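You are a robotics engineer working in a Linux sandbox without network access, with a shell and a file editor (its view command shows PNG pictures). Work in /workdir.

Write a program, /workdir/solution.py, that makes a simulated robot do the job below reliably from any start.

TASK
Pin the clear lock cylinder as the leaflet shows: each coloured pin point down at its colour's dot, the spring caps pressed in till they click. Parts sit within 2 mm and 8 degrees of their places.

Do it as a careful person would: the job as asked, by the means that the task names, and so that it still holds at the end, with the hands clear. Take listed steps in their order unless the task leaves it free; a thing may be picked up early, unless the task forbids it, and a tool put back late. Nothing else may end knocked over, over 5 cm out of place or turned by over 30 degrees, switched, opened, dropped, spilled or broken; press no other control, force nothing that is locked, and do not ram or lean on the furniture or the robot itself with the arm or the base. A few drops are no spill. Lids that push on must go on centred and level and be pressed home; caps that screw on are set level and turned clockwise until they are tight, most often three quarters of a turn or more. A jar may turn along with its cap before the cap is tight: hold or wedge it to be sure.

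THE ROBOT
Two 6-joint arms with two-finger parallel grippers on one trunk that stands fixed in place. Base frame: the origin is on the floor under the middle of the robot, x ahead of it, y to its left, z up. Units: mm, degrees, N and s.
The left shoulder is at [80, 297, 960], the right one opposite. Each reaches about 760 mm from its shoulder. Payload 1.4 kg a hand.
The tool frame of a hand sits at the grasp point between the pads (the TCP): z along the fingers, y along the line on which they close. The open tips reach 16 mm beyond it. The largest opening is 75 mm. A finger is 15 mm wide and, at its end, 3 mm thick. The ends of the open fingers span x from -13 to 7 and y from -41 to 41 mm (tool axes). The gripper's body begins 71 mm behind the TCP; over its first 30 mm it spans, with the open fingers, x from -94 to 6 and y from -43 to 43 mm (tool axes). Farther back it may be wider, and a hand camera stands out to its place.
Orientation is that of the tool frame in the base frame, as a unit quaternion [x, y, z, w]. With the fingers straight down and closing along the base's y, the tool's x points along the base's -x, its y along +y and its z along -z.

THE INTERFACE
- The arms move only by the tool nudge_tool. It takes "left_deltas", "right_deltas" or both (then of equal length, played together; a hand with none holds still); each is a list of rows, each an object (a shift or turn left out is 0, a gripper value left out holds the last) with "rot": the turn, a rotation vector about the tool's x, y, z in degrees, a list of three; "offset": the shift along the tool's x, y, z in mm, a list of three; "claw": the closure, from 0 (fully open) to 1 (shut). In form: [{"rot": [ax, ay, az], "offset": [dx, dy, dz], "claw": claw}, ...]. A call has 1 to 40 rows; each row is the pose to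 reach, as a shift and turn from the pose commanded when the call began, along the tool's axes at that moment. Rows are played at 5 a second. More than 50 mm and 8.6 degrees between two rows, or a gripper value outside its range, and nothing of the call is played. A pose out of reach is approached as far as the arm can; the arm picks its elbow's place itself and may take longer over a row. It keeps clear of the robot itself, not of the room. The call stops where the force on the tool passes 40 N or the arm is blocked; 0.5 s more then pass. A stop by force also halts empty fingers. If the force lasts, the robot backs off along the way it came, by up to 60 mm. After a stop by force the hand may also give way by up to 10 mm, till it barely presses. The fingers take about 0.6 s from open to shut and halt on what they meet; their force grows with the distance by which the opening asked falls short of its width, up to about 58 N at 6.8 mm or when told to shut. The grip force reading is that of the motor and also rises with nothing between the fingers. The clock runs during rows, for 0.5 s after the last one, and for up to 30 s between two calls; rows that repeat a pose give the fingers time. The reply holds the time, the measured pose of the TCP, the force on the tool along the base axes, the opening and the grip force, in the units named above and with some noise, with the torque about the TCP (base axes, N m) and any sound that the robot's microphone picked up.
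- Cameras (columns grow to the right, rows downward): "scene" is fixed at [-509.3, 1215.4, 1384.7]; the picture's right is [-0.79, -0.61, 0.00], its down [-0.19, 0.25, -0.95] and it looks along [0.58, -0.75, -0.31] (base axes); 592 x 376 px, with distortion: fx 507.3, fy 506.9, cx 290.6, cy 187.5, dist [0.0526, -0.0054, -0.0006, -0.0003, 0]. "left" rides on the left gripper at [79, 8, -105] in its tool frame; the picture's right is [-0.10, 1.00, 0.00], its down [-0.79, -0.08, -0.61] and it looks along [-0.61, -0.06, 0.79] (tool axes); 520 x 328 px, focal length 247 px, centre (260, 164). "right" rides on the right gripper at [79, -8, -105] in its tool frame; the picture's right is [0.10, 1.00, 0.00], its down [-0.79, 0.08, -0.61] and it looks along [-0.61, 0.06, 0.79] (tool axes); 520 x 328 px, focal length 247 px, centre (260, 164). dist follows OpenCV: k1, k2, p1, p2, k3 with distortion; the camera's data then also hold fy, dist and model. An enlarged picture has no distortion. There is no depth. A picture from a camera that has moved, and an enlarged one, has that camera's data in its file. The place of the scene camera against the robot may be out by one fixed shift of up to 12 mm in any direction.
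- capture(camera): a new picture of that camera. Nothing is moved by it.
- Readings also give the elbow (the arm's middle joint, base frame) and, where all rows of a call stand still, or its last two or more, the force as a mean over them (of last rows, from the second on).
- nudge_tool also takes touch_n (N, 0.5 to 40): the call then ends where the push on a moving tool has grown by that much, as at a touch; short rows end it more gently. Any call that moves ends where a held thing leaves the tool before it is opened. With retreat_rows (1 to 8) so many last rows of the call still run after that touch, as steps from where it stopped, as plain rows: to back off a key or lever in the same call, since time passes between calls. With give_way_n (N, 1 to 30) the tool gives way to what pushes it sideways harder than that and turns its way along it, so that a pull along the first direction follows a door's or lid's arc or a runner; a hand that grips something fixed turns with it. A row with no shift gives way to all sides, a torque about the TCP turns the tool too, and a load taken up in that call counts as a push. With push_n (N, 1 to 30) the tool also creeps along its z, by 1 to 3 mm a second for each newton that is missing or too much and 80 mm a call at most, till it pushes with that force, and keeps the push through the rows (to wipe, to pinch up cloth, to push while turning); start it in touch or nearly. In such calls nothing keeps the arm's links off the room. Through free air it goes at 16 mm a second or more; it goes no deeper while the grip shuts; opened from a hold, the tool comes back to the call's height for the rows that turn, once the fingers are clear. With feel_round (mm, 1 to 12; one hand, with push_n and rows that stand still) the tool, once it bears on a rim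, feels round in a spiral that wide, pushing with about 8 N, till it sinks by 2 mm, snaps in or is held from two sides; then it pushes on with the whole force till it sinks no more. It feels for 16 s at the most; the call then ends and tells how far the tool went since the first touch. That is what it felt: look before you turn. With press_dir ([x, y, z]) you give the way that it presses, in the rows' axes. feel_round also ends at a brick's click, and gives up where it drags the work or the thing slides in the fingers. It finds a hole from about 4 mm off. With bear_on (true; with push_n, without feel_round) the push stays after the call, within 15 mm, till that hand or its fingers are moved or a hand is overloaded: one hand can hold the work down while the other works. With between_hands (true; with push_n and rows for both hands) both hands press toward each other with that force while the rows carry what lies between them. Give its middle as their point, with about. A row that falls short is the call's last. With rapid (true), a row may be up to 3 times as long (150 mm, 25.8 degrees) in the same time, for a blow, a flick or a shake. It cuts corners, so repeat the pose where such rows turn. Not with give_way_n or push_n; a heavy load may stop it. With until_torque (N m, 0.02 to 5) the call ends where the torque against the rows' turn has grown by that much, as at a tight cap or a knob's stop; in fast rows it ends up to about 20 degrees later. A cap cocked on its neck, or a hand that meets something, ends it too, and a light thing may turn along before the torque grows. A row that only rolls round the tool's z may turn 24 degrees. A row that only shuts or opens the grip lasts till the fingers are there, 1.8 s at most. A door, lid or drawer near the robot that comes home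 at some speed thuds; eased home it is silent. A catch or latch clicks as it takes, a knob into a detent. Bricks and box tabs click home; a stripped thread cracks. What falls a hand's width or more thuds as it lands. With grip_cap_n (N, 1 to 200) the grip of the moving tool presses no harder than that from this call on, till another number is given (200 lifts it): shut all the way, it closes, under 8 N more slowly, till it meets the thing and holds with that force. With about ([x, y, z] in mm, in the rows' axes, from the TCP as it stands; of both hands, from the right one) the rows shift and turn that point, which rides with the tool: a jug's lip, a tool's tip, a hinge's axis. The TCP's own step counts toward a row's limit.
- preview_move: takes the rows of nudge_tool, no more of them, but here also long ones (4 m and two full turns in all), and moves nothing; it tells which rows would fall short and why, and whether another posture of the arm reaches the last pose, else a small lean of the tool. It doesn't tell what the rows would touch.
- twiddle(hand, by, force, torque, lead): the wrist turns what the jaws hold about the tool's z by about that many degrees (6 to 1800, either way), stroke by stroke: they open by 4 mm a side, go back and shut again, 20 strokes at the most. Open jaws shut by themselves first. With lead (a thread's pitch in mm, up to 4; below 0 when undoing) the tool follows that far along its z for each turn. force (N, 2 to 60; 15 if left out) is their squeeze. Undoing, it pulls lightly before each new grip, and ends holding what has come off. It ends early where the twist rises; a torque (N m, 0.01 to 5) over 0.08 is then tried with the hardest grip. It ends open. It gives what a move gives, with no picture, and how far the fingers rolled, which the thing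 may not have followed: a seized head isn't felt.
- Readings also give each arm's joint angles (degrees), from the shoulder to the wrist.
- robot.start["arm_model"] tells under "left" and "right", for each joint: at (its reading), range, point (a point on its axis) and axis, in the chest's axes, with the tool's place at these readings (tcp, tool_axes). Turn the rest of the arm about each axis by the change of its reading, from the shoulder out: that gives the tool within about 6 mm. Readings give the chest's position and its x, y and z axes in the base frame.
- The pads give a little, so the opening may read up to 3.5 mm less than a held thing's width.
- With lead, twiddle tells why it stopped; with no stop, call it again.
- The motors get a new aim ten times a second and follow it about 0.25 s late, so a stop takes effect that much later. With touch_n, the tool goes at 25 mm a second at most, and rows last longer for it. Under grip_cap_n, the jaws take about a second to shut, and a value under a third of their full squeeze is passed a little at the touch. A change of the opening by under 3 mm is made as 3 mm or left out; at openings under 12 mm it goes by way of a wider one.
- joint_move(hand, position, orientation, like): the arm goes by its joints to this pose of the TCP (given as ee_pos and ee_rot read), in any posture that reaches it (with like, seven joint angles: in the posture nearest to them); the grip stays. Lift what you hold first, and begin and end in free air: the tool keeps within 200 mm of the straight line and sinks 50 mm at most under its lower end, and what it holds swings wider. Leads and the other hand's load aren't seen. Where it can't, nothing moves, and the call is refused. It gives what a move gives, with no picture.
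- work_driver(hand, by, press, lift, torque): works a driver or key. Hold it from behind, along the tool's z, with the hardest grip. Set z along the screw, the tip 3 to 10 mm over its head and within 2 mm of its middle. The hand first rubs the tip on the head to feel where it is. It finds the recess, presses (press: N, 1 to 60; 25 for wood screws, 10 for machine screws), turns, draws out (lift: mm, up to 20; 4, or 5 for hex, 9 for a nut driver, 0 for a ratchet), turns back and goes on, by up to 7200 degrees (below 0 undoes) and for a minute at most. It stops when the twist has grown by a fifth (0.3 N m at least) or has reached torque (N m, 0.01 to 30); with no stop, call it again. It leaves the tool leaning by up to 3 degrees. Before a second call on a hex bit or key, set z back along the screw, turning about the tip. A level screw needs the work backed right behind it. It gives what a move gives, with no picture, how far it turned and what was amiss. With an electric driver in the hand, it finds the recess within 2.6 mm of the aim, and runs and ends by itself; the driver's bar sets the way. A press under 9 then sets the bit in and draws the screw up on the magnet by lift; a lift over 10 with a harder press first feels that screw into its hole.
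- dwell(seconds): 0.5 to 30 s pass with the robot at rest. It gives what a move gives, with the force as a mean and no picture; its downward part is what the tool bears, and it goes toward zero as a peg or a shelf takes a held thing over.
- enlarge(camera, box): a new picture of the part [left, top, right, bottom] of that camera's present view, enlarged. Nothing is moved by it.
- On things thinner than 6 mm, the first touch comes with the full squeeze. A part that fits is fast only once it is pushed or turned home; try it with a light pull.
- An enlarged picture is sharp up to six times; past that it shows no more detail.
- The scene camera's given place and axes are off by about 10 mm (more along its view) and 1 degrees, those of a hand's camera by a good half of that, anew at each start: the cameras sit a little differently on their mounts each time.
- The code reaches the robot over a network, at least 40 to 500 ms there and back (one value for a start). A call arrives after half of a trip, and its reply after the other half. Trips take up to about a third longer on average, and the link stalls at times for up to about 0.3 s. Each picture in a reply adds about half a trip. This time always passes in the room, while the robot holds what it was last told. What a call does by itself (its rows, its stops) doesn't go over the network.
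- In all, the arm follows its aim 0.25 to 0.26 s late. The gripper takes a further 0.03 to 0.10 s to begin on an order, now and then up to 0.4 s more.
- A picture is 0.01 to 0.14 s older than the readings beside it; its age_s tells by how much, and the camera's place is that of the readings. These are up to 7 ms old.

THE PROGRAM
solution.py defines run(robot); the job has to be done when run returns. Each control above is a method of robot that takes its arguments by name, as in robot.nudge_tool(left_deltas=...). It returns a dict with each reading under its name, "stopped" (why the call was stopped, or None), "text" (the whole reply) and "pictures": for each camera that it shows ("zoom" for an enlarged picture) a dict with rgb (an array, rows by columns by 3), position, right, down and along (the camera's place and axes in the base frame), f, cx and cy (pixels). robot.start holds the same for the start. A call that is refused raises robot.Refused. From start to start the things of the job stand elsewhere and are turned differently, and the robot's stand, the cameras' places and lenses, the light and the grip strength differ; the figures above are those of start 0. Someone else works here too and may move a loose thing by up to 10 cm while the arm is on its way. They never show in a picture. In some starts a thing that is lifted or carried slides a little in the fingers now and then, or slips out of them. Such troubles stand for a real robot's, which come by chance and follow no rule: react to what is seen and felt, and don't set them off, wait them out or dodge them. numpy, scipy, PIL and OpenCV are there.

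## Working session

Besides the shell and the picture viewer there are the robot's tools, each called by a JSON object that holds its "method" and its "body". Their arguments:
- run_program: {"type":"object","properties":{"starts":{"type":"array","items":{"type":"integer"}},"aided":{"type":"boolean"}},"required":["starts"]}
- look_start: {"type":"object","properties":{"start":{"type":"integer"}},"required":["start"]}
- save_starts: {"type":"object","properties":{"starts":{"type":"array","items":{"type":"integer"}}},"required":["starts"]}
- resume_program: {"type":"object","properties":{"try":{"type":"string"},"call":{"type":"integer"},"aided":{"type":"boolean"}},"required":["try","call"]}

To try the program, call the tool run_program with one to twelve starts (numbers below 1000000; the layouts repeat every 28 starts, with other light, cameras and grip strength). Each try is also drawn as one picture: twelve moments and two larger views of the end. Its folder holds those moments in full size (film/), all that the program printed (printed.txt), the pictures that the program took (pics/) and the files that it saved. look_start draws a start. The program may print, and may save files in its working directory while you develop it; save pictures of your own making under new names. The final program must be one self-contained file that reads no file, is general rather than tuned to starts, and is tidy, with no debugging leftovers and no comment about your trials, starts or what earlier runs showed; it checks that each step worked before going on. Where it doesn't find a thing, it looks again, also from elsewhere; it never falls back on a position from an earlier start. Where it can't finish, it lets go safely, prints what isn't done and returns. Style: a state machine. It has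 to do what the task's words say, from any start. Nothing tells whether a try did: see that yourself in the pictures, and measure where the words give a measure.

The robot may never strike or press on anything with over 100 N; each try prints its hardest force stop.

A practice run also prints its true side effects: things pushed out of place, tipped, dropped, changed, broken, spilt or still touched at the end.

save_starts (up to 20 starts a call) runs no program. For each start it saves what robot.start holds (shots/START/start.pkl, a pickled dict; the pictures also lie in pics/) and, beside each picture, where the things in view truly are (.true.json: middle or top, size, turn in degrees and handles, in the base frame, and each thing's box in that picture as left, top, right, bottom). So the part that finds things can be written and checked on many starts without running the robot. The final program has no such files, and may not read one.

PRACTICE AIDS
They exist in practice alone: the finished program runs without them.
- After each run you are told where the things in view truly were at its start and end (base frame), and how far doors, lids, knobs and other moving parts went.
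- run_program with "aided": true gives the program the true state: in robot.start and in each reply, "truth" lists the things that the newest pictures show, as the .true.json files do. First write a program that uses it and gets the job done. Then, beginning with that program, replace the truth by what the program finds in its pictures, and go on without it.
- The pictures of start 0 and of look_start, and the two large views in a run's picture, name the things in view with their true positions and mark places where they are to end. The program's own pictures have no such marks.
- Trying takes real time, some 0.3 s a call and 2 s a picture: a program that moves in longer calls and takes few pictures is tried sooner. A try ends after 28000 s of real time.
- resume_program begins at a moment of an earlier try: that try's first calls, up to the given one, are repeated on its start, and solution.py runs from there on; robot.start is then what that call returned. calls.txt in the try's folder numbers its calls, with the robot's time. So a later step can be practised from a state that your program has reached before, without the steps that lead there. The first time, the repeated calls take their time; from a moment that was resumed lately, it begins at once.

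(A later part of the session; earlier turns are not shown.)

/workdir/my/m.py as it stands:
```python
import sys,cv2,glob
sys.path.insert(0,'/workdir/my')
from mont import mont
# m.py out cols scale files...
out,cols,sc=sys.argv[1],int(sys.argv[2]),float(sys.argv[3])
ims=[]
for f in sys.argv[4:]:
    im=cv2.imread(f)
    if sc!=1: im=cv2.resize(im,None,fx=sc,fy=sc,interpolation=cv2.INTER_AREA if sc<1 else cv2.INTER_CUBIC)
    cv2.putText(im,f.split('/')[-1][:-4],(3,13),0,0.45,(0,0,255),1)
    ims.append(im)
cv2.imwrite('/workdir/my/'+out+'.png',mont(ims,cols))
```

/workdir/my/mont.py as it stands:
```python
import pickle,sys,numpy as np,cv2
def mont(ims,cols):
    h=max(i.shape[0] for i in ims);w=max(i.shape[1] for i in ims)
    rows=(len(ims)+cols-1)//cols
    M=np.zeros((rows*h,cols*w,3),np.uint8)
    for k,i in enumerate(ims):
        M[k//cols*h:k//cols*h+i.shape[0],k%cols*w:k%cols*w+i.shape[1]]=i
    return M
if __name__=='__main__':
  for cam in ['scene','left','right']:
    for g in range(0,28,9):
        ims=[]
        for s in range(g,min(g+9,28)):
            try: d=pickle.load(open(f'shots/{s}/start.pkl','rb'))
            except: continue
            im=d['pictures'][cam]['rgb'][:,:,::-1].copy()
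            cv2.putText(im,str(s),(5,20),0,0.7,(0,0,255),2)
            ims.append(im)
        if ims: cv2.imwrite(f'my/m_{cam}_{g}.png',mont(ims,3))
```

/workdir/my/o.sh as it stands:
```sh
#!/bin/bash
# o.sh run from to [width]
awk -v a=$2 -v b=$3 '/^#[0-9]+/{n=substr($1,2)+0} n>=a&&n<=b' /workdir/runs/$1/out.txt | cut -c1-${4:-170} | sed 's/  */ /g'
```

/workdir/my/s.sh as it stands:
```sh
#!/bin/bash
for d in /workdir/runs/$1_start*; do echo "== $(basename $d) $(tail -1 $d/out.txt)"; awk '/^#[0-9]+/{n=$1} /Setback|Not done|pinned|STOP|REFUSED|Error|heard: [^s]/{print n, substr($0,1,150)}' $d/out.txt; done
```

{"method": "run_program", "body": {"starts": [84,58,61,65,42,47,49,79,53,54]}}

```text
start 84: the program ran to its end; ended at 1229 s after 667 calls; force stops 0; side effects: cyl cap5 is still touched; picture: runs/036_start84/film.png
truly, at the start (base frame, mm): cylinder core middle [419.0, -459.0, 767.0], turned 166.0 degrees; giant key middle [582.0, -181.0, 780.0], turned -90.0 degrees; green key pin middle [389.0, 156.0, 763.0], turned 73.0 degrees; driver pin middle [551.0, 348.0, 750.0], turned 129.0 degrees; purple key pin middle [440.0, 185.0, 768.0], turned -90.0 degrees; driver pin middle [525.0, 240.0, 761.0], turned -90.0 degrees; orange key pin middle [486.0, 314.0, 765.0], turned 48.0 degrees; driver pin middle [516.0, 203.0, 761.0], turned 134.0 degrees; red key pin middle [423.0, 363.0, 746.0], turned 176.0 degrees; driver pin middle [623.0, 298.0, 761.0], turned -144.0 degrees; yellow key pin middle [344.0, 273.0, 762.0], turned 66.0 degrees; driver pin middle [583.0, 240.0, 761.0], turned -90.0 degrees; blue key pin middle [440.0, 240.0, 766.0], turned -90.0 degrees; driver pin middle [583.0, 155.0, 761.0], turned -33.0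 degrees; spring cap middle [378.0, 118.0, 771.0], turned -90.0 degrees; spring cap middle [378.0, 76.0, 771.0], turned -90.0 degrees
truly, at the end (base frame, mm): cylinder core middle [495.0, 32.0, 798.0], turned -90.0 degrees; giant key middle [494.0, 0.0, 793.0], turned -90.0 degrees; green key pin middle [495.0, 86.0, 810.0], turned 78.0 degrees; driver pin middle [495.0, 85.0, 833.0], turned 89.0 degrees; purple key pin middle [495.0, 68.0, 806.0], turned -102.0 degrees; driver pin middle [494.0, 31.0, 833.0], turned -108.0 degrees; orange key pin middle [494.0, 50.0, 809.0], turned 24.0 degrees; driver pin middle [494.0, 68.0, 833.0], turned 110.0 degrees; red key pin middle [495.0, 32.0, 813.0], turned -11.0 degrees; driver pin middle [495.0, 49.0, 833.0], turned -161.0 degrees; yellow key pin middle [495.0, 14.0, 812.0], turned 45.0 degrees; driver pin middle [494.0, 14.0, 833.0], turned -108.0 degrees; blue key pin middle [494.0, -4.0, 807.0], turned -90.0 degrees; driver pin middle [495.0, -4.0, 833.0], turned -112.0 degrees; spring cap middle [495.0, 85.0, 863.0], turned -90.0 degrees; spring cap middle [495.0, 67.0, 863.0], turned -70.0 degrees

start 58: the program ran to its end; ended at 1074 s after 647 calls; force stops 0; side effects: none; picture: runs/036_start58/film.png
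truly, at the start (base frame, mm): cylinder core middle [423.0, -226.0, 775.0], turned 178.0 degrees; giant key middle [632.0, -131.0, 780.0], turned -90.0 degrees; green key pin middle [424.0, 204.0, 763.0], turned 0.0 degrees; driver pin middle [547.0, 328.0, 761.0], turned -47.0 degrees; purple key pin middle [481.0, 195.0, 768.0], turned -157.0 degrees; driver pin middle [543.0, 260.0, 761.0], turned 58.0 degrees; orange key pin middle [451.0, 422.0, 754.0], turned -92.0 degrees; driver pin middle [540.0, 216.0, 761.0], turned -22.0 degrees; red key pin middle [432.0, 345.0, 760.0], turned -90.0 degrees; driver pin middle [603.0, 342.0, 761.0], turned -42.0 degrees; yellow key pin middle [432.0, 290.0, 762.0], turned -90.0 degrees; driver pin middle [676.0, 271.0, 761.0], turned -107.0 degrees; blue key pin middle [516.0, 305.0, 766.0], turned 177.0 degrees; driver pin middle [592.0, 214.0, 761.0], turned 38.0 degrees; spring cap middle [376.0, 160.0, 747.0], turned 173.0 degrees; spring cap middle [428.0, 126.0, 771.0], turned -90.0 degrees
truly, at the end (base frame, mm): cylinder core middle [545.0, 81.0, 798.0], turned -90.0 degrees; giant key middle [545.0, 49.0, 793.0], turned -90.0 degrees; driver pin middle [545.0, 63.0, 833.0], turned -54.0 degrees; purple key pin middle [545.0, 118.0, 806.0], turned -164.0 degrees; driver pin middle [545.0, 135.0, 833.0], turned 39.0 degrees; orange key pin middle [545.0, 100.0, 809.0], turned -134.0 degrees; driver pin middle [544.0, 81.0, 833.0], turned -14.0 degrees; red key pin middle [545.0, 82.0, 813.0], turned -120.0 degrees; driver pin middle [545.0, 99.0, 833.0], turned -62.0 degrees; yellow key pin middle [545.0, 64.0, 812.0], turned -107.0 degrees; driver pin middle [544.0, 46.0, 833.0], turned -120.0 degrees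; blue key pin middle [544.0, 45.0, 807.0], turned 131.0 degrees; driver pin middle [544.0, 117.0, 833.0], turned 28.0 degrees; spring cap middle [545.0, 135.0, 863.0], turned -157.0 degrees; spring cap middle [545.0, 117.0, 863.0], turned -80.0 degrees; spring cap middle [545.0, 81.0, 863.0], turned -75.0 degrees

start 61: the program ran to its end; ended at 1593 s after 743 calls; force stops 0; side effects: none; picture: runs/036_start61/film.png
truly, at the start (base frame, mm): cylinder core middle [481.0, -244.0, 777.0], turned 125.0 degrees; giant key middle [582.0, -181.0, 780.0], turned -90.0 degrees; green key pin middle [343.0, 168.0, 763.0], turned -137.0 degrees; driver pin middle [479.0, 350.0, 746.0], turned -180.0 degrees; purple key pin middle [464.0, 172.0, 768.0], turned 35.0 degrees; driver pin middle [487.0, 254.0, 761.0], turned 81.0 degrees; orange key pin middle [440.0, 295.0, 765.0], turned -90.0 degrees; driver pin middle [529.0, 162.0, 761.0], turned -46.0 degrees; red key pin middle [382.0, 295.0, 760.0], turned -90.0 degrees; driver pin middle [633.0, 284.0, 761.0], turned 2.0 degrees; yellow key pin middle [332.0, 202.0, 751.0], turned 97.0 degrees; driver pin middle [546.0, 201.0, 761.0], turned -80.0 degrees; blue key pin middle [444.0, 221.0, 766.0], turned -65.0 degrees; driver pin middle [583.0, 185.0, 761.0], turned -90.0 degrees; spring cap middle [399.0, 149.0, 758.0], turned 87.0 degrees; spring cap middle [378.0, 76.0, 771.0], turned -90.0 degrees
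truly, at the end (base frame, mm): cylinder core middle [495.0, 32.0, 798.0], turned -90.0 degrees; giant key middle [494.0, 0.0, 793.0], turned -90.0 degrees; green key pin middle [495.0, 86.0, 810.0], turned -133.0 degrees; driver pin middle [495.0, 14.0, 833.0], turned 117.0 degrees; purple key pin middle [495.0, 68.0, 806.0], turned 9.0 degrees; driver pin middle [495.0, 85.0, 833.0], turned 59.0 degrees; orange key pin middle [494.0, 49.0, 809.0], turned -120.0 degrees; driver pin middle [494.0, -5.0, 833.0], turned -42.0 degrees; red key pin middle [495.0, 31.0, 813.0], turned -121.0 degrees; driver pin middle [494.0, 68.0, 833.0], turned -28.0 degrees; yellow key pin middle [494.0, 14.0, 812.0], turned 91.0 degrees; driver pin middle [494.0, 50.0, 833.0], turned -107.0 degrees; blue key pin middle [494.0, -4.0, 807.0], turned -75.0 degrees; driver pin middle [495.0, 31.0, 833.0], turned -106.0 degrees; spring cap middle [495.0, 85.0, 863.0], turned -135.0 degrees; spring cap middle [495.0, 67.0, 863.0], turned -72.0 degrees

start 65: the program ran to its end; ended at 1196 s after 725 calls; force stops 0; side effects: none; picture: runs/036_start65/film.png
truly, at the start (base frame, mm): cylinder core middle [395.0, -204.0, 780.0], turned -90.0 degrees; giant key middle [582.0, -181.0, 780.0], turned -90.0 degrees; green key pin middle [411.0, 199.0, 763.0], turned 64.0 degrees; driver pin middle [533.0, 346.0, 750.0], turned 56.0 degrees; purple key pin middle [476.0, 163.0, 768.0], turned 42.0 degrees; driver pin middle [498.0, 250.0, 761.0], turned -150.0 degrees; orange key pin middle [472.0, 352.0, 754.0], turned -44.0 degrees; driver pin middle [506.0, 193.0, 761.0], turned 167.0 degrees; red key pin middle [380.0, 387.0, 750.0], turned 137.0 degrees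; driver pin middle [563.0, 318.0, 761.0], turned 37.0 degrees; yellow key pin middle [341.0, 260.0, 762.0], turned -176.0 degrees; driver pin middle [583.0, 240.0, 761.0], turned -90.0 degrees; blue key pin middle [468.0, 222.0, 766.0], turned 74.0 degrees; driver pin middle [623.0, 204.0, 761.0], turned 177.0 degrees; spring cap middle [330.0, 123.0, 754.0], turned -178.0 degrees; spring cap middle [343.0, 93.0, 757.0], turned 139.0 degrees
truly, at the end (base frame, mm): cylinder core middle [495.0, 32.0, 798.0], turned -90.0 degrees; giant key middle [494.0, 0.0, 793.0], turned -90.0 degrees; green key pin middle [495.0, 86.0, 810.0], turned 21.0 degrees; driver pin middle [494.0, 50.0, 833.0], turned 15.0 degrees; purple key pin middle [494.0, 67.0, 806.0], turned 75.0 degrees; driver pin middle [494.0, 68.0, 833.0], turned -163.0 degrees; orange key pin middle [495.0, 50.0, 809.0], turned -133.0 degrees; driver pin middle [495.0, 85.0, 833.0], turned 164.0 degrees; red key pin middle [495.0, 32.0, 813.0], turned 81.0 degrees; driver pin middle [495.0, 31.0, 833.0], turned 15.0 degrees; yellow key pin middle [495.0, 14.0, 812.0], turned 163.0 degrees; driver pin middle [495.0, -5.0, 833.0], turned -118.0 degrees; blue key pin middle [495.0, -5.0, 807.0], turned 53.0 degrees; driver pin middle [495.0, 13.0, 833.0], turned 158.0 degrees; spring cap middle [495.0, 85.0, 863.0], turned 171.0 degrees; spring cap middle [495.0, 67.0, 863.0], turned 131.0 degrees

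start 42: the program ran to its end; ended at 1114 s after 638 calls; force stops 0; side effects: none; picture: runs/036_start42/film.png
truly, at the start (base frame, mm): cylinder core middle [481.0, -268.0, 775.0], turned -91.0 degrees; giant key middle [532.0, -181.0, 780.0], turned -90.0 degrees; green key pin middle [332.0, 185.0, 763.0], turned -90.0 degrees; driver pin middle [425.0, 346.0, 750.0], turned -12.0 degrees; purple key pin middle [390.0, 185.0, 768.0], turned -90.0 degrees; driver pin middle [430.0, 249.0, 761.0], turned -156.0 degrees; orange key pin middle [376.0, 339.0, 765.0], turned 163.0 degrees; driver pin middle [418.0, 200.0, 761.0], turned 145.0 degrees; red key pin middle [341.0, 363.0, 750.0], turned 73.0 degrees; driver pin middle [554.0, 330.0, 761.0], turned 127.0 degrees; yellow key pin middle [342.0, 217.0, 762.0], turned 10.0 degrees; driver pin middle [533.0, 240.0, 761.0], turned -90.0 degrees; blue key pin middle [390.0, 240.0, 766.0], turned -90.0 degrees; driver pin middle [577.0, 195.0, 761.0], turned -44.0 degrees; spring cap middle [328.0, 118.0, 771.0], turned -90.0 degrees; spring cap middle [328.0, 76.0, 771.0], turned -90.0 degrees
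truly, at the end (base frame, mm): cylinder core middle [445.0, 32.0, 798.0], turned -90.0 degrees; giant key middle [444.0, 0.0, 793.0], turned -90.0 degrees; driver pin middle [444.0, 86.0, 833.0], turned -51.0 degrees; purple key pin middle [444.0, 67.0, 806.0], turned -102.0 degrees; driver pin middle [445.0, 50.0, 833.0], turned -174.0 degrees; orange key pin middle [445.0, 50.0, 809.0], turned 124.0 degrees; driver pin middle [444.0, 67.0, 833.0], turned 135.0 degrees; red key pin middle [444.0, 32.0, 813.0], turned 23.0 degrees; driver pin middle [444.0, 32.0, 833.0], turned 96.0 degrees; yellow key pin middle [445.0, 14.0, 812.0], turned -18.0 degrees; driver pin middle [444.0, -5.0, 833.0], turned -120.0 degrees; blue key pin middle [444.0, -4.0, 807.0], turned -127.0 degrees; driver pin middle [445.0, 14.0, 833.0], turned -84.0 degrees; spring cap middle [445.0, 85.0, 863.0], turned -42.0 degrees; spring cap middle [445.0, 67.0, 863.0], turned -37.0 degrees; spring cap middle [445.0, 49.0, 863.0], turned -43.0 degrees

start 47: the program ran to its end; ended at 1173 s after 727 calls; force stops 0; side effects: none; picture: runs/036_start47/film.png
truly, at the start (base frame, mm): cylinder core middle [495.0, -304.0, 780.0], turned -90.0 degrees; giant key middle [682.0, -281.0, 780.0], turned -90.0 degrees; green key pin middle [482.0, 85.0, 763.0], turned -90.0 degrees; driver pin middle [588.0, 254.0, 750.0], turned -74.0 degrees; purple key pin middle [568.0, 59.0, 768.0], turned 64.0 degrees; driver pin middle [643.0, 125.0, 761.0], turned -94.0 degrees; orange key pin middle [540.0, 195.0, 765.0], turned -90.0 degrees; driver pin middle [584.0, 103.0, 761.0], turned 28.0 degrees; red key pin middle [515.0, 272.0, 750.0], turned -64.0 degrees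; driver pin middle [726.0, 161.0, 761.0], turned -150.0 degrees; yellow key pin middle [428.0, 120.0, 746.0], turned -89.0 degrees; driver pin middle [683.0, 140.0, 761.0], turned -90.0 degrees; blue key pin middle [540.0, 140.0, 766.0], turned -90.0 degrees; driver pin middle [722.0, 51.0, 761.0], turned 0.0 degrees; spring cap middle [478.0, 18.0, 771.0], turned -90.0 degrees; spring cap middle [478.0, -24.0, 771.0], turned -90.0 degrees
truly, at the end (base frame, mm): cylinder core middle [594.0, -68.0, 798.0], turned -90.0 degrees; giant key middle [595.0, -100.0, 793.0], turned -90.0 degrees; green key pin middle [594.0, -15.0, 810.0], turned -109.0 degrees; driver pin middle [594.0, -14.0, 833.0], turned -79.0 degrees; purple key pin middle [595.0, -33.0, 806.0], turned 47.0 degrees; driver pin middle [594.0, -69.0, 833.0], turned -85.0 degrees; orange key pin middle [594.0, -51.0, 809.0], turned -107.0 degrees; driver pin middle [594.0, -32.0, 833.0], turned 17.0 degrees; red key pin middle [594.0, -68.0, 813.0], turned -95.0 degrees; driver pin middle [594.0, -50.0, 833.0], turned -147.0 degrees; yellow key pin middle [595.0, -87.0, 812.0], turned 104.0 degrees; driver pin middle [594.0, -87.0, 833.0], turned -73.0 degrees; blue key pin middle [594.0, -104.0, 807.0], turned -118.0 degrees; driver pin middle [595.0, -104.0, 833.0], turned -40.0 degrees; spring cap middle [594.0, -15.0, 863.0], turned -110.0 degrees; spring cap middle [594.0, -33.0, 863.0], turned -105.0 degrees

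start 49: the program ran to its end; ended at 1148 s after 651 calls; force stops 0; side effects: none; picture: runs/036_start49/film.png
truly, at the start (base frame, mm): cylinder core middle [395.0, -204.0, 780.0], turned -90.0 degrees; giant key middle [582.0, -181.0, 780.0], turned -90.0 degrees; green key pin middle [382.0, 185.0, 763.0], turned -90.0 degrees; driver pin middle [553.0, 333.0, 761.0], turned 35.0 degrees; purple key pin middle [440.0, 185.0, 768.0], turned -90.0 degrees; driver pin middle [525.0, 240.0, 761.0], turned -90.0 degrees; orange key pin middle [483.0, 261.0, 765.0], turned 169.0 degrees; driver pin middle [521.0, 145.0, 761.0], turned 97.0 degrees; red key pin middle [378.0, 371.0, 750.0], turned -178.0 degrees; driver pin middle [590.0, 272.0, 761.0], turned -139.0 degrees; yellow key pin middle [388.0, 218.0, 762.0], turned -5.0 degrees; driver pin middle [621.0, 242.0, 761.0], turned -115.0 degrees; blue key pin middle [433.0, 221.0, 766.0], turned -137.0 degrees; driver pin middle [622.0, 201.0, 761.0], turned -10.0 degrees; spring cap middle [378.0, 118.0, 771.0], turned -90.0 degrees; spring cap middle [297.0, 56.0, 747.0], turned -142.0 degrees
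truly, at the end (base frame, mm): cylinder core middle [495.0, 31.0, 798.0], turned -90.0 degrees; giant key middle [494.0, -1.0, 793.0], turned -90.0 degrees; driver pin middle [494.0, 85.0, 833.0], turned 5.0 degrees; purple key pin middle [495.0, 68.0, 806.0], turned -108.0 degrees; driver pin middle [494.0, -5.0, 833.0], turned -111.0 degrees; orange key pin middle [494.0, 49.0, 809.0], turned 104.0 degrees; driver pin middle [495.0, 13.0, 833.0], turned 81.0 degrees; red key pin middle [495.0, 32.0, 813.0], turned 141.0 degrees; driver pin middle [495.0, 32.0, 833.0], turned -154.0 degrees; yellow key pin middle [495.0, 14.0, 812.0], turned -23.0 degrees; driver pin middle [494.0, 49.0, 833.0], turned -136.0 degrees; blue key pin middle [494.0, -4.0, 807.0], turned -161.0 degrees; driver pin middle [495.0, 68.0, 833.0], turned -39.0 degrees; spring cap middle [495.0, 85.0, 863.0], turned -90.0 degrees; spring cap middle [495.0, 49.0, 863.0], turned 155.0 degrees; spring cap middle [495.0, 31.0, 863.0], turned -64.0 degrees

start 79: the program ran to its end; ended at 1095 s after 555 calls; force stops 0; side effects: none; picture: runs/036_start79/film.png
truly, at the start (base frame, mm): cylinder core middle [495.0, -204.0, 780.0], turned -90.0 degrees; giant key middle [682.0, -181.0, 780.0], turned -90.0 degrees; green key pin middle [482.0, 185.0, 763.0], turned -90.0 degrees; driver pin middle [621.0, 356.0, 750.0], turned 50.0 degrees; purple key pin middle [521.0, 179.0, 768.0], turned -178.0 degrees; driver pin middle [588.0, 257.0, 761.0], turned 8.0 degrees; orange key pin middle [506.0, 382.0, 754.0], turned -69.0 degrees; driver pin middle [625.0, 185.0, 761.0], turned -90.0 degrees; red key pin middle [490.0, 315.0, 760.0], turned 153.0 degrees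; driver pin middle [719.0, 349.0, 750.0], turned 103.0 degrees; yellow key pin middle [432.0, 217.0, 751.0], turned -68.0 degrees; driver pin middle [690.0, 258.0, 761.0], turned -49.0 degrees; blue key pin middle [540.0, 240.0, 766.0], turned -90.0 degrees; driver pin middle [683.0, 185.0, 761.0], turned -90.0 degrees; spring cap middle [492.0, 141.0, 758.0], turned 18.0 degrees; spring cap middle [478.0, 76.0, 771.0], turned -90.0 degrees
truly, at the end (base frame, mm): cylinder core middle [595.0, 31.0, 798.0], turned -90.0 degrees; giant key middle [595.0, -1.0, 793.0], turned -90.0 degrees; green key pin middle [595.0, 86.0, 810.0], turned -92.0 degrees; driver pin middle [594.0, 85.0, 833.0], turned 15.0 degrees; purple key pin middle [595.0, 67.0, 806.0], turned 167.0 degrees; driver pin middle [595.0, 67.0, 833.0], turned -11.0 degrees; orange key pin middle [595.0, 49.0, 809.0], turned -100.0 degrees; driver pin middle [595.0, 13.0, 833.0], turned -107.0 degrees; red key pin middle [595.0, 32.0, 813.0], turned 123.0 degrees; driver pin middle [595.0, 49.0, 833.0], turned 74.0 degrees; yellow key pin middle [595.0, 14.0, 812.0], turned -105.0 degrees; driver pin middle [595.0, 32.0, 833.0], turned -79.0 degrees; blue key pin middle [594.0, -5.0, 807.0], turned -100.0 degrees; driver pin middle [683.0, 185.0, 761.0], turned -90.0 degrees; spring cap middle [492.0, 142.0, 758.0], turned 17.0 degrees; spring cap middle [478.0, 76.0, 771.0], turned -90.0 degrees

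start 53: the program ran to its end; ended at 1124 s after 725 calls; force stops 0; side effects: none; picture: runs/036_start53/film.png
truly, at the start (base frame, mm): cylinder core middle [425.0, -285.0, 775.0], turned 150.0 degrees; giant key middle [632.0, -181.0, 780.0], turned -90.0 degrees; green key pin middle [436.0, 160.0, 763.0], turned 133.0 degrees; driver pin middle [557.0, 371.0, 750.0], turned 32.0 degrees; purple key pin middle [490.0, 185.0, 768.0], turned -90.0 degrees; driver pin middle [610.0, 211.0, 761.0], turned -146.0 degrees; orange key pin middle [534.0, 323.0, 765.0], turned 109.0 degrees; driver pin middle [578.0, 164.0, 761.0], turned -90.0 degrees; red key pin middle [458.0, 354.0, 750.0], turned 83.0 degrees; driver pin middle [681.0, 317.0, 761.0], turned -105.0 degrees; yellow key pin middle [432.0, 240.0, 762.0], turned -90.0 degrees; driver pin middle [633.0, 240.0, 761.0], turned -90.0 degrees; blue key pin middle [514.0, 240.0, 766.0], turned -90.0 degrees; driver pin middle [656.0, 182.0, 761.0], turned -71.0 degrees; spring cap middle [428.0, 118.0, 771.0], turned -90.0 degrees; spring cap middle [403.0, 84.0, 758.0], turned 66.0 degrees
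truly, at the end (base frame, mm): cylinder core middle [545.0, 33.0, 798.0], turned -90.0 degrees; giant key middle [546.0, 1.0, 793.0], turned -90.0 degrees; green key pin middle [545.0, 87.0, 810.0], turned 135.0 degrees; driver pin middle [545.0, 87.0, 833.0], turned 2.0 degrees; purple key pin middle [545.0, 69.0, 806.0], turned -102.0 degrees; driver pin middle [544.0, 32.0, 833.0], turned -167.0 degrees; orange key pin middle [546.0, 51.0, 809.0], turned 76.0 degrees; driver pin middle [545.0, 51.0, 833.0], turned -105.0 degrees; red key pin middle [545.0, 33.0, 813.0], turned 97.0 degrees; driver pin middle [545.0, 69.0, 833.0], turned -109.0 degrees; yellow key pin middle [545.0, 15.0, 812.0], turned -115.0 degrees; driver pin middle [545.0, -3.0, 833.0], turned -99.0 degrees; blue key pin middle [545.0, -2.0, 807.0], turned -100.0 degrees; driver pin middle [545.0, 14.0, 833.0], turned -93.0 degrees; spring cap middle [545.0, 69.0, 863.0], turned -114.0 degrees; spring cap middle [545.0, 87.0, 863.0], turned 159.0 degrees

start 54: the program ran to its end; ended at 1161 s after 549 calls; force stops 0; side effects: none; picture: runs/036_start54/film.png
truly, at the start (base frame, mm): cylinder core middle [567.0, -384.0, 777.0], turned -96.0 degrees; giant key middle [632.0, -331.0, 780.0], turned -90.0 degrees; green key pin middle [398.0, 1.0, 763.0], turned 130.0 degrees; driver pin middle [607.0, 177.0, 761.0], turned 70.0 degrees; purple key pin middle [530.0, 19.0, 768.0], turned 99.0 degrees; orange key pin middle [491.0, 218.0, 754.0], turned -37.0 degrees; red key pin middle [454.0, 184.0, 760.0], turned 152.0 degrees; yellow key pin middle [398.0, 116.0, 762.0], turned 29.0 degrees; driver pin middle [660.0, 73.0, 761.0], turned -151.0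 degrees; blue key pin middle [493.0, 54.0, 766.0], turned -105.0 degrees; spring cap middle [404.0, -35.0, 758.0], turned 4.0 degrees; spring cap middle [360.0, -90.0, 747.0], turned -21.0 degrees; spring cap middle [428.0, -116.0, 771.0], turned -90.0 degrees; spring cap middle [428.0, -158.0, 771.0], turned -90.0 degrees; spring cap middle [403.0, -191.0, 758.0], turned 136.0 degrees; spring cap middle [460.0, -275.0, 758.0], turned -62.0 degrees
truly, at the end (base frame, mm): cylinder core middle [545.0, -118.0, 798.0], turned -90.0 degrees; giant key middle [545.0, -150.0, 793.0], turned -90.0 degrees; purple key pin middle [545.0, -82.0, 806.0], turned 104.0 degrees; driver pin middle [545.0, -101.0, 833.0], turned -109.0 degrees; orange key pin middle [544.0, -100.0, 809.0], turned -68.0 degrees; driver pin middle [545.0, -118.0, 833.0], turned -86.0 degrees; red key pin middle [545.0, -118.0, 813.0], turned 139.0 degrees; driver pin middle [545.0, -136.0, 833.0], turned -121.0 degrees; yellow key pin middle [545.0, -136.0, 812.0], turned 11.0 degrees; driver pin middle [544.0, -82.0, 833.0], turned -170.0 degrees; blue key pin middle [545.0, -155.0, 807.0], turned -136.0 degrees; spring cap middle [404.0, -35.0, 758.0], turned 4.0 degrees; spring cap middle [360.0, -90.0, 747.0], turned -21.0 degrees; spring cap middle [428.0, -116.0, 771.0], turned -90.0 degrees; spring cap middle [428.0, -158.0, 771.0], turned -90.0 degrees; spring cap middle [403.0, -191.0, 758.0], turned 136.0 degrees
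```

```bash
cd /workdir; my/s.sh 036
```

```text
== 036_start42 calls 638 real 2157 cpu 103
#637 The cylinder is pinned.
== 036_start47 calls 727 real 2431 cpu 117
#726 The cylinder is pinned.
== 036_start49 calls 651 real 2158 cpu 86
#650 The cylinder is pinned.
== 036_start53 calls 725 real 2506 cpu 99
#191 #191 STOP stopped in row 6 (right hand): the held thing left the tool; the commanded pose is now the measured one []
#196 Setback: the key is not seen in the fingers
#200 Setback: the key is not seen in the fingers
#204 Setback: the key is not seen in the fingers
#212 Setback: the key is not seen in the fingers
#216 Setback: the key is not seen in the fingers
#224 Setback: the key is not seen in the fingers
#228 Setback: the key is not seen in the fingers
#232 Setback: the key is not seen in the fingers
#236 Setback: the key is not seen in the fingers
#722 #722 STOP stopped in row 6 (left hand): the held thing left the tool; the commanded pose is now the measured one []
#722 Setback: the cap slipped out of the fingers
#724 Not done: chamber 3 lacks its spring cap; chamber 4 lacks its spring cap; chamber 5 lacks its spring cap
== 036_start54 calls 549 real 2084 cpu 293
#444 Setback: the driver is not where it was seen
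#480 Setback: the driver lies otherwise than was thought
#484 Setback: the driver is not where it was seen
#517 Setback: no driver is found within reach
#522 Setback: no driver is found within reach
#527 Setback: no driver is found within reach
#532 Setback: no driver is found within reach
#537 Setback: no driver is found within reach
#542 Setback: no driver is found within reach
#547 Setback: no driver is found within reach
#548 Not done: chamber 1 lacks its spring cap; chamber 2 lacks its spring cap; chamber 3 lacks its spring cap; chamber 4 lacks its spring cap; chamber 5 la
== 036_start58 calls 647 real 2061 cpu 116
#646 The cylinder is pinned.
== 036_start61 calls 743 real 2866 cpu 319
#325 Setback: the driver is not where it was seen
#444 Setback: the driver lies otherwise than was thought
#646 Setback: the cap lies otherwise than was thought
#705 Setback: the cap lies otherwise than was thought
#742 The cylinder is pinned.
== 036_start65 calls 725 real 2310 cpu 146
#724 The cylinder is pinned.
== 036_start79 calls 555 real 2111 cpu 329
#474 Setback: the driver is not where it was seen
#513 Setback: no driver is found within reach
#518 Setback: no driver is found within reach
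#523 Setback: no driver is found within reach
#528 Setback: no driver is found within reach
#533 Setback: no driver is found within reach
#538 Setback: no driver is found within reach
#543 Setback: no driver is found within reach
#548 Setback: no driver is found within reach
#553 Setback: no driver is found within reach
#554 Not done: chamber 1 lacks its spring cap; chamber 2 lacks its spring cap; chamber 3 lacks its spring cap; chamber 4 lacks its spring cap; chamber 5 la
== 036_start84 calls 667 real 2372 cpu 209
#112 Setback: the core lies otherwise than was thought
#287 Setback: the red lies otherwise than was thought
#352 Setback: the driver is not where it was seen
#434 Setback: the driver lies otherwise than was thought
#567 #567 STOP stopped in row 6 (left hand): the held thing left the tool; the commanded pose is now the measured one []
#567 Setback: the cap slipped out of the fingers
#667 Setback: the cap cannot be put in place as it is held
#667 Setback: the cap cannot be put in place as it is held
#667 Setback: the cap cannot be put in place as it is held
#667 Setback: the cap cannot be put in place as it is held
#667 Setback: the cap cannot be put in place as it is held
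#667 Setback: the cap cannot be put in place as it is held
#667 Setback: the cap cannot be put in place as it is held
#667 Setback: the cap cannot be put in place as it is held
#667 Setback: the cap cannot be put in place as it is held
#667 Setback: the cap cannot be put in place as it is held
#667 Not done: chamber 3 lacks its spring cap
```

```bash
cd /workdir; my/o.sh 036_start53 158 262 150 | grep -v -E '^#[0-9]+ loc' | head -90; ls runs/036_start53/d_*key*
```

```text
#159 trim tip [ -5. -28.7 58.1] [-0.3 0.3 -0.1] F [2.9, 0.4, -3.2] gap 55.4
#160 glide tip [ -5.5 -21.9 57.9] [-0.2 0. -0. ] F [1.2, 0.1, -3.2] gap 55.4
#161 lean tip [ -5.1 -15.1 64.4] [ 0.8 -0.5 0.3] F [-3.1, -0.4, -3.3] gap 55.4
#162 glide tip [-4.9 0.5 64.9] [ 0.9 -0.7 0.6] F [-2.1, -1.2, -1.6] gap 55.4
#163 glide tip [-5. 19.3 65. ] [ 1.2 -0.6 0.5] F [-2.8, -0.5, -1.9] gap 55.4
#164 glide tip [-4.2 38. 62.2] [ 0.4 0. -0.2] F [-0.8, -2.9, -0.2] gap 55.4
#165 glide tip [-4.5 56. 62. ] [ 0.5 -0.1 0.2] F [-3.3, -2.9, -1.5] gap 55.4
#166 glide tip [-4.4 55.8 61.9] [ 0.4 -0.1 0.2] F [-4.6, -1.6, -3.1] gap 55.4
#167 grip pad [ -0.5 -79. 51.5] F [0.7, -0.4, -0.5] gap 65.5
#168 glide pad [ -4.2 -109. 99.3] miss [ 0.4 -2.5 -2.3 -0.3 0. -0.1] F [-1.7, -0.5, -1.3] gap 65.5
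#168 == push_home t=274
#169 grip pad [ -3.4 -109.1 102.8] F [1.5, 1.5, -0.7] gap 0.0
#171 glide pad [ -6.2 -48.9 69.2] miss [ 0.2 3.4 1.3 -0. -0.4 -0.1] F [-3.8, -3.1, -0.1] gap 0.0
#172 lean pad [ -7.2 -46.4 67.4] F [-6.2, -3.6, 1.2] gap 0.0
#173 glide pad [ -7.7 -59.4 65.1] miss [ 0.5 -1.9 2.3 0.3 -0.4 -0.2] F [2.0, 1.3, -1.2] gap 0.0
#173 == check_seat t=290
#176 fit 0.8 (0.80 1) core(-4.7,31.5,58.2 [0. 0.5 0.1]) d [ 0.2 0.4 -0.6] [ 0. 0.1 -0.5]
#176 == choose t=292
#176 PLAN key(82.2,-181.6,44.8 [-0.3 -0.1 -0.2]) right bore None cost 7.89 5.0 1.02 w 63.65 73.65 z [ 0.42 -0.78 -0.45] [-3. 67. 50. 37. 26. 6.]
#176 == approach t=292
#180 fit 0.9 (0.90 1) key(82.8,-181.1,44.2 [-0.1 -0.4 -0.1]) d [ 0.6 0.5 -0.6] [0.2 0.1 0.3]
#180 == grasp t=296
#181 glide pad [ 83. -269.6 69.7] miss [ 0.6 2.9 2. 0. -0.4 0.3] F [0.2, 0.0, 0.7] gap 73.8
#182 trim pad [ 83.1 -266.9 71.5] miss [ 0.5 0.1 0.2 -0. -0.6 0. ] F [-3.6, 0.6, 0.5] gap 73.8
#183 glide pad [ 81.8 -248.1 37.3] miss [ 1.8 -0.7 3.2 -0.1 -0.4 -0.4] F [-1.5, 0.5, 0.7] gap 73.8
#189 trim pad [ 85.3 -248.9 43. ] miss [-1.8 0.1 -2.5 0.3 -0.3 -0. ] F [-0.1, 0.3, 0.8] gap 73.8
#190 grip pad [ 85.3 -249. 42.8] F [-0.1, 0.2, 1.5] gap 61.5
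#191 STOP stopped in row 6 (right hand): the held thing left the tool; the commanded pose is now the measured one []
#192 glide tip [ 83.8 -82.1 64.6] [-0.1 -0.5 -0.4] F [0.3, 0.5, -0.3] gap 50.7
#192 == carry t=314
#196 fit 0.35 (0.23 37) key(11.0,58.7,38.3 [ -8.9 -154.5 -43.8]) d [-5.1 -0.9 -1.9] [-2.2 -1.7 4.3]
Setback: the key is not seen in the fingers
#196 == recover t=317
#196 == carry t=317
#200 fit 0.37 (0.27 37) key(30.7,60.1,35.0 [ -15.4 -128. -33.5]) d [14.6 0.5 -5.2] [ 0.3 11.8 -20.6]
Setback: the key is not seen in the fingers
#200 == recover t=320
#200 == carry t=320
#204 fit 0.39 (0.24 37) key(26.3,59.0,44.2 [ -12.6 -143.4 -41.4]) d [10.3 -0.6 4. ] [-2.7 4. -5.7]
Setback: the key is not seen in the fingers
#204 == recover t=323
#204 == carry t=323
#208 fit 0.4 (0.22 37) key(26.0,58.7,44.6 [ -11.9 -143.5 -42.1]) d [ 9.9 -0.9 4.4] [-3. 3.4 -5.6]
#212 fit 0.33 (0.33 37) key(25.8,58.2,44.4 [ -11.8 -144.5 -42.9]) d [-0.2 -0.5 -0.2] [-0.4 -0.6 1. ]
Setback: the key is not seen in the fingers
#212 == recover t=330
#212 == carry t=330
#216 fit 0.37 (0.33 37) key(26.3,58.3,43.9 [ -11.4 -146. -44.1]) d [ 0.3 -0.5 -0.7] [-0.9 -1.5 2.5]
Setback: the key is not seen in the fingers
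#216 == recover t=333
#216 == carry t=333
#220 fit 0.43 (0.34 37) key(23.7,57.6,47.5 [ -7.5 -143. -46.1]) d [-2.3 -1.2 2.9] [-2. -3.8 -0.9]
#224 fit 0.35 (0.35 37) key(23.9,57.2,46.4 [ -7.2 -142.4 -46.3]) d [ 0.2 -0.3 -1.1] [-0.1 -0.1 -0.6]
Setback: the key is not seen in the fingers
#224 == recover t=340
#224 == carry t=340
#228 fit 0.36 (0.36 37) key(23.6,57.6,47.7 [ -7.8 -143.2 -46. ]) d [-0.1 0. 0.3] [0.1 0.2 0.3]
Setback: the key is not seen in the fingers
#228 == recover t=343
#228 == carry t=343
#232 fit 0.37 (0.37 37) key(23.3,58.2,48.6 [ -7.3 -142.1 -45.9]) d [-0.4 0.6 1.2] [ 0.1 0.1 -0.9]
Setback: the key is not seen in the fingers
#232 == recover t=346
#232 == carry t=346
#236 fit 0.39 (0.39 37) key(24.4,58.3,47.3 [ -7.5 -143.9 -46.9]) d [ 0.7 0.7 -0.1] [-0.4 -0.5 1. ]
Setback: the key is not seen in the fingers
#236 == recover t=349
#236 == carry t=349
#240 fit 0.42 (0.37 37) key(26.1,57.6,43.7 [ -7.4 -146. -48.2]) d [ 2.4 -0. -3.8] [-0.8 -1.5 3.2]
#240 == slide_in t=353
#241 glide tip [ -7.1 -52.3 58.5] [ 0. -0.3 0.4] F [-2.6, -0.2, -0.5] gap 50.5
#245 trim tip [ -0.5 -51.2 57.1] [-0.4 -0.6 -0.4] F [1.5, -2.2, -0.7] gap 50.5
#246 glide tip [ 1.6 -50.8 54.2] [-1. -0.3 -1. ] F [-1.4, -2.2, -0.8] gap 50.5
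#247 lean tip [ 2.3 -50.5 54.6] [-1.1 0.2 -1.2] F [-1.3, -6.2, -0.4] gap 50.5
#248 lean tip [ 2. -50.5 55. ] [-1.1 0.5 -1.3] F [-1.6, -4.1, -0.6] gap 50.5
#249 lean tip [ 2.2 -50.6 54.8] [-1. 0.4 -1.4] F [0.5, -4.3, -0.9] gap 50.3
#250 lean tip [ 1.7 -50.3 54.7] [-1. 0.6 -1.4] F [-0.7, -3.9, -0.3] gap 50.3
#251 glide tip [ -4.7 -51.6 59. ] [0.1 0.4 0.1] F [-2.4, -0.1, -0.2] gap 50.3
#254 fit 0.45 (0.45 37) key(26.4,56.4,43.6 [ -8.2 -147.2 -48.8]) d [ 0.3 -1.2 -0.1] [-0.3 0.1 1.4]
#258 trim tip [ -1. -51.7 56.9] [-0.4 -0.4 -0.8] F [0.1, -2.8, -0.2] gap 50.3
#259 glide tip [ 0.3 -51.6 56.2] [-0.5 -0.1 -1.1] F [-2.6, -4.4, 0.0] gap 50.3
#260 lean tip [ 1.9 -51.3 56. ] [-0.8 0.2 -1.1] F [-1.9, -4.9, 0.1] gap 50.3
#261 lean tip [ 2.1 -51.3 56.2] [-0.7 0.2 -1.2] F [-1.1, -5.0, 0.3] gap 50.3
#262 lean tip [ 0.6 -51.3 55.5] [-0.7 0.5 -1.1] F [-2.0, -4.1, 0.9] gap 50.3
runs/036_start53/d_180_pre_key.jpg
runs/036_start53/d_196_hand_key_FAIL.jpg
runs/036_start53/d_200_hand_key_FAIL.jpg
runs/036_start53/d_204_hand_key_FAIL.jpg
runs/036_start53/d_208_hand_key.jpg
runs/036_start53/d_212_hand_key_FAIL.jpg
runs/036_start53/d_216_hand_key_FAIL.jpg
runs/036_start53/d_220_hand_key.jpg
runs/036_start53/d_224_hand_key_FAIL.jpg
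runs/036_start53/d_228_hand_key_FAIL.jpg
runs/036_start53/d_232_hand_key_FAIL.jpg
runs/036_start53/d_236_hand_key_FAIL.jpg
runs/036_start53/d_240_hand_key.jpg
runs/036_start53/d_254_hand_key.jpg
runs/036_start53/d_267_hand_key.jpg
runs/036_start53/d_280_hand_key.jpg
```

```bash
cd /workdir; my/o.sh 036_start53 263 320 130 | grep -v -E '^#[0-9]+ (loc|lean)' | head -40; d=runs/036_start53; ls $d/pics | grep -E '^(19[0-9]|2[3-4][0-9])' | tr '\n' ' '; python3 my/m.py a 1 1 $d/d_196_hand_key_FAIL.jpg $d/d_280_hand_key.jpg; for r in runs/03[56]_*; do awk '/PLAN key/{f=1} f&&/ grip /{print FILENAME, $0; c=1; next} c&&/(glide|fit)/{print "    ",substr($0,1,140);c++} c>2{exit}' $r/out.txt | sed 's/  */ /g'; done | cut -c1-150
```

```text
#264 glide tip [ -3.6 -51.6 55.8] [-0.3 0.2 -0.2] F [-1.6, 0.0, -0.5] gap 50.3
#267 fit 0.5 (0.50 37) key(26.9,56.0,43.6 [ -8.9 -145.9 -48.1]) d [ 0.6 -0.3 0. ] [ 0.1 1. -1.2]
#271 trim tip [ -1.3 -51.8 57.1] [-0.1 0.7 0.5] F [-0.8, -3.1, -0.2] gap 50.3
#272 glide tip [ 3.7 -50.9 54.4] [-1.5 -0.5 -1.1] F [2.9, -3.1, -0.3] gap 50.3
#277 glide tip [ -5.6 -50.5 58.8] [0. 0.3 0.3] F [0.2, 0.5, -0.7] gap 50.3
#280 fit 0.5 (0.50 37) key(28.3,56.0,43.7 [ -10. -144. -47.6]) d [ 1.4 -0. 0.1] [-0.1 1.4 -1.5]
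#284 trim tip [ -2.6 -47.9 58.9] [0.3 0.9 0.9] F [1.9, -3.3, 0.0] gap 50.3
#285 glide tip [ -2.6 -38.8 60.9] [0.3 0.1 0. ] F [2.4, 0.3, -0.3] gap 50.3
#287 glide tip [-10. -17.8 63.2] [1.3 0.5 0.7] F [0.9, -1.6, -1.4] gap 50.3
#288 glide tip [-12.3 0.4 64.6] [1.5 1.1 1. ] F [-0.9, -2.0, -0.7] gap 50.2
#289 glide tip [-12.6 25. 64.8] [1.6 1.7 0.7] F [-6.5, -3.0, 1.7] gap 50.2
#290 glide tip [-14.1 48.9 66.7] [2. 1.7 1.1] F [-4.7, -3.3, 2.5] gap 50.2
#291 glide tip [-13.2 72.9 67.1] [1.8 1.9 0.7] F [-3.8, -4.4, 2.4] gap 50.2
#292 glide tip [-14.3 88.7 67. ] [1.5 1.8 0.9] F [-4.3, -3.9, 3.3] gap 50.2
#293 glide tip [-14.1 88.8 67.4] [1.5 1.7 0.9] F [-2.8, -2.7, 1.4] gap 50.2
#294 grip pad [ -0.2 -80.1 63.4] F [-1.0, -1.1, 1.0] gap 74.1
#295 glide pad [ -24.5 -108. 101. ] miss [-0.7 -2.6 0.7 0. 0.1 -0.1] F [2.3, 0.0, -0.7] gap 74.1
#295 == push_home t=461
#296 grip pad [ -26.7 -108.5 99.6] F [1.6, 0.2, -1.4] gap 0.0
#298 glide pad [ -8.9 -99.7 46.9] miss [ 3.2 -5.9 2.2 -0.5 -0.5 -0.4] F [-3.1, -0.5, 0.5] gap 0.0
#300 glide pad [ -9.3 -113. 44.1] miss [ 0.4 -2.2 2.3 0.1 -0. -0.2] F [4.1, 2.0, -1.0] gap 0.0
#300 == check_seat t=472
#303 fit 0.57 (0.57 21) core(-4.4,32.1,58.5 [ 0. -0.2 0.2]) d [ 0.2 0.1 -0.3] [0. 0.1 0.2]
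#303 fit 0.75 (0.75 1) key(-4.4,-0.2,58.5 [-0. -0.5 0.2]) d [ 0.1 0.4 -0.3] [-0. 0.1 0.5]
#303 == choose t=477
#303 PLAN blue(-36.1,240.1,26.6 h-22 t0) left hole 5 cost 0.62 0.4 0.01 w 12 22 z [ 0.57 0. -0.82] [ -9. 35. 111. -1. 2. 
#303 == approach t=477
#307 fit 0.81 (0.81 1) blue(-36.2,240.0,26.8 h-33 t0) d [-0.1 -0. 0.1] [ 0. -0.1 0. ]
#307 discord [0.03]
#307 == grasp t=488
#308 glide pad [-37.3 240.7 27.6] miss [ 3.6 -1.2 4.8 -0.3 -0.5 0.1] F [-0.2, -0.3, 1.8] gap 21.9
#314 trim pad [-34.4 240.6 31.5] miss [ 0.7 -1. 0.9 -0.5 -1.2 0.4] F [-0.7, -0.3, 0.4] gap 21.9
#315 grip pad [-34.4 240.4 31.3] F [-0.4, -0.3, 1.3] gap 10.4
#316 glide tip [-38.3 240.3 36. ] [-0.3 -0.2] F [-0.4, 0.0, -1.3] gap 10.4
#316 == carry t=502
#320 fit 0.71 (0.71 37) blue(5.8,0.1,13.0 h179 t145) d [ 1.8 0.1 -1.9] [-0.2 1.1 -0. ]
#320 == drop_in t=506
230_zoom.json 230_zoom.png 231_zoom.json 231_zoom.png 233_right.json 233_right.png 234_zoom.json 234_zoom.png 235_zoom.json 235_zoom.png 237_right.json 237_right.png 238_zoom.json 238_zoom.png 239_zoom.json 239_zoom.png 241_right.json 241_right.png 242_zoom.json 242_zoom.png 243_zoom.json 243_zoom.png 245_right.json 245_right.png 246_zoom.json 246_zoom.png 247_zoom.json 247_zoom.png 249_right.json 249_right.png runs/035_start35/out.txt #170 grip pad [ 82.9 -248.9 41.1] F [-2.4, 0.9, 0.4] gap 61.5
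 #171 glide tip [ 83.1 -80.6 89.9] [-0.1 -0.9 -0.2] F [-0.8, 1.2, -1.8] gap 61.5
 #175 fit 0.69 (0.69 1) key(14.1,60.8,40.0 [ -9.3 -150.7 -40.5]) d [1.1 0. 1. ] [-0.1 0.1 0.1]
runs/035_start36/out.txt #148 grip pad [ 83.8 -248.5 41.4] F [-1.4, -0.3, 0.2] gap 61.6
 #149 glide tip [ 84.8 -80.1 87.8] [-0.3 -1. -0.3] F [0.3, -0.3, -2.4] gap 61.6
 #153 fit 0.77 (0.77 1) key(13.2,60.6,39.9 [ -8.8 -150.6 -41.5]) d [ 0.4 1. -0.2] [-0.1 0. 0. ]
runs/035_start39/out.txt #296 grip pad [ 94.7 -280.1 121.9] F [0.6, 0.2, -0.3] gap 0.0
 #315 fit 0.81 (0.81 1) key(82.7,-181.3,44.4 [-0.1 -0.7 0.1]) d [ 0.2 0.4 -0.2] [-0.1 0.1 0.7]
 #316 glide pad [ 82.3 -252.7 38.9] miss [ 1.9 3.5 2.2 0.3 -0.4 -0. ] F [0.7, -0.7, 1.1] gap 74.1
runs/035_start43/out.txt #226 grip pad [ 84.7 -249. 42.4] F [-3.4, 0.8, 0.3] gap 61.6
 #227 glide tip [ 85.7 -82.5 86.8] [-0.2 -1.3 -0.9] F [1.2, -0.4, -1.1] gap 61.6
 #231 fit 0.84 (0.84 1) key(24.2,60.7,33.4 [ -14.8 -131.2 -35.4]) d [2. 0.3 0.1] [-0.1 0.6 -0.8]
runs/035_start44/out.txt #147 grip pad [ 83.8 -248.8 41.1] F [-0.1, -1.1, 0.1] gap 61.6
 #148 glide tip [ 83. -79.3 86.8] [-0.4 -0.5 -0.4] F [0.3, 0.9, -2.2] gap 61.6
 #152 fit 0.73 (0.73 1) key(14.2,60.7,39.5 [ -9. -150.2 -41.1]) d [ 0.7 0.3 -0. ] [-0.1 0.1 -0.1]
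runs/035_start45/out.txt #167 grip pad [ 83.9 -247.5 39.2] F [-0.4, -0.2, 0.9] gap 61.4
 #168 glide tip [ 82.2 -79.7 88.8] [-0.5 -0.5 -0.1] F [-0.4, 0.3, -2.6] gap 61.4
 #172 fit 0.66 (0.66 1) key(17.4,57.4,42.6 [ -11.1 -148.2 -48.3]) d [ 1.1 -0.5 0.3] [-0.5 0.1 0.2]
runs/035_start48/out.txt #151 grip pad [ 85.6 -247.7 42.1] F [-1.7, 0.1, 0.4] gap 61.6
 #152 glide tip [ 85.6 -83.1 91.7] [-0.7 -1.6 -0.6] F [1.0, -0.2, -2.1] gap 61.6
 #156 fit 0.8 (0.80 1) key(25.3,60.9,32.7 [ -15.1 -130.7 -35.7]) d [3.4 0.7 1.9] [-0.3 0.8 0.3]
runs/035_start52/out.txt #205 grip pad [ 82.6 -248.6 40.4] F [2.0, -0.3, 0.8] gap 61.5
 #206 glide tip [ 82.2 -80.2 87.3] [-0.4 -0.6 -0.1] F [3.3, -0.2, -1.5] gap 61.5
 #210 fit 0.78 (0.78 1) key(16.1,60.7,38.4 [ -10.6 -145.7 -39.8]) d [0.5 0.6 0.2] [0. 0.1 0.3]
runs/035_start55/out.txt #156 grip pad [ 84.5 -248.8 41.5] F [0.3, 0.6, 0.5] gap 61.6
 #157 glide tip [ 82.7 -80. 87.9] [-0.2 -0.5 -0.1] F [3.7, -1.1, -2.7] gap 61.6
 #161 fit 0.92 (0.92 1) key(24.9,60.2,33.1 [ -15.4 -131.6 -36. ]) d [ 1.7 -0.9 -0.2] [-0.3 0.2 1. ]
runs/036_start42/out.txt #150 grip pad [ 82.1 -246.7 39.1] F [0.3, -0.6, 1.0] gap 61.5
 #151 glide tip [ 84.2 -80.5 88.2] [-0.1 -1. -0.4] F [0.9, 0.3, -1.7] gap 61.5
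 #155 fit 0.89 (0.89 1) key(12.4,60.4,39.5 [ -8.7 -149.2 -41.5]) d [-0.2 0.1 -0.1] [-0.7 0.2 -1.3]
runs/036_start47/out.txt #198 grip pad [ 84.8 -249. 41.2] F [-3.8, 0.4, -0.1] gap 61.4
 #199 glide tip [ 84.1 -81.4 90.1] [-0.1 -1.2 -0.3] F [4.1, -0.5, -3.3] gap 61.4
 #203 fit 0.75 (0.75 1) key(22.8,60.8,34.8 [ -14.3 -136.8 -36.6]) d [ 2.6 -0.2 0.3] [-0.2 0.4 0.8]
runs/036_start49/out.txt #151 grip pad [ 84.6 -249. 41.6] F [-1.2, -0.3, -0.5] gap 61.6
 #152 glide tip [ 82.8 -81.2 87.4] [ 0. -0.5 -0.4] F [0.2, -0.2, -2.3] gap 61.6
 #156 fit 0.88 (0.88 1) key(14.4,61.1,39.7 [ -9. -150.7 -40.3]) d [-0.3 0.9 0. ] [-0. 0.1 0.1]
runs/036_start53/out.txt #190 grip pad [ 85.3 -249. 42.8] F [-0.1, 0.2, 1.5] gap 61.5
 #192 glide tip [ 83.8 -82.1 64.6] [-0.1 -0.5 -0.4] F [0.3, 0.5, -0.3] gap 50.7
 #196 fit 0.35 (0.23 37) key(11.0,58.7,38.3 [ -8.9 -154.5 -43.8]) d [-5.1 -0.9 -1.9] [-2.2 -1.7 4.3]
runs/036_start54/out.txt #167 grip pad [ 83.5 -249.2 40.9] F [-0.4, -0.7, 0.5] gap 61.6
 #168 glide tip [ 82.3 -80.8 89.8] [-0.5 -0.9 0. ] F [1.2, -0.8, -2.0] gap 61.6
 #172 fit 0.7 (0.70 1) key(21.3,61.0,35.6 [ -13. -137. -36.5]) d [ 0.6 -0. 0.8] [ 0.5 -0.2 0.9]
runs/036_start58/out.txt #153 grip pad [ 83.6 -246.6 39.1] F [-0.8, -0.8, 0.6] gap 61.6
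 #154 glide tip [ 80.6 -80.1 88.4] [ 0.1 -0.2 0. ] F [-0.3, 0.2, -1.8] gap 61.6
 #158 fit 0.64 (0.64 1) key(13.4,60.9,38.8 [ -9.3 -150.1 -40.8]) d [0. 0.5 2.2] [-0.3 -0.1 -0. ]
runs/036_start61/out.txt #174 grip pad [ 82.9 -248.6 40.2] F [-2.5, 1.3, -1.0] gap 61.6
 #175 glide tip [ 84.8 -82.4 88.3] [-0.5 -0.7 -0.5] F [0.4, 0.1, -1.8] gap 61.6
 #179 fit 0.8 (0.80 1) key(13.8,60.6,39.7 [ -9.2 -150.1 -41.1]) d [ 1. 0.3 -0.1] [-0. 0.2 -0.1]
runs/036_start65/out.txt #205 grip pad [ 83.7 -247.8 40.2] F [-0.3, 0.1, 0.9] gap 61.6
 #206 glide tip [ 84.2 -81.7 89.8] [ 0.2 -0.8 -0.2] F [3.2, 0.2, -2.3] gap 61.6
 #210 fit 0.68 (0.68 1) key(13.7,60.4,39.3 [ -8.5 -150.2 -40.6]) d [0.5 0.3 0.5] [-0.2 -0.1 -0.4]
runs/036_start79/out.txt #189 grip pad [ 81.9 -247. 40.4] F [0.4, 0.6, 1.4] gap 61.6
 #190 glide tip [ 83.2 -80.4 92.1] [ 0.4 -1.8 0.2] F [-1.3, 0.2, -1.9] gap 61.6
 #194 fit 0.79 (0.79 1) key(18.6,60.6,37.0 [ -11.9 -134.5 -37.8]) d [-1.2 -0.1 1.9] [-0.9 -0.5 -1.9]
runs/036_start84/out.txt #153 grip pad [ 82.3 -248.8 40.5] F [0.5, -0.6, 1.9] gap 61.6
 #154 glide tip [ 83.1 -81.5 88.5] [-0.2 -1. -0.2] F [-0.3, -0.6, -2.2] gap 61.6
 #158 fit 0.7 (0.70 1) key(14.1,61.2,39.6 [ -9.6 -150.6 -40.3]) d [0.8 0.5 0.2] [0.1 0.2 0. ]
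```

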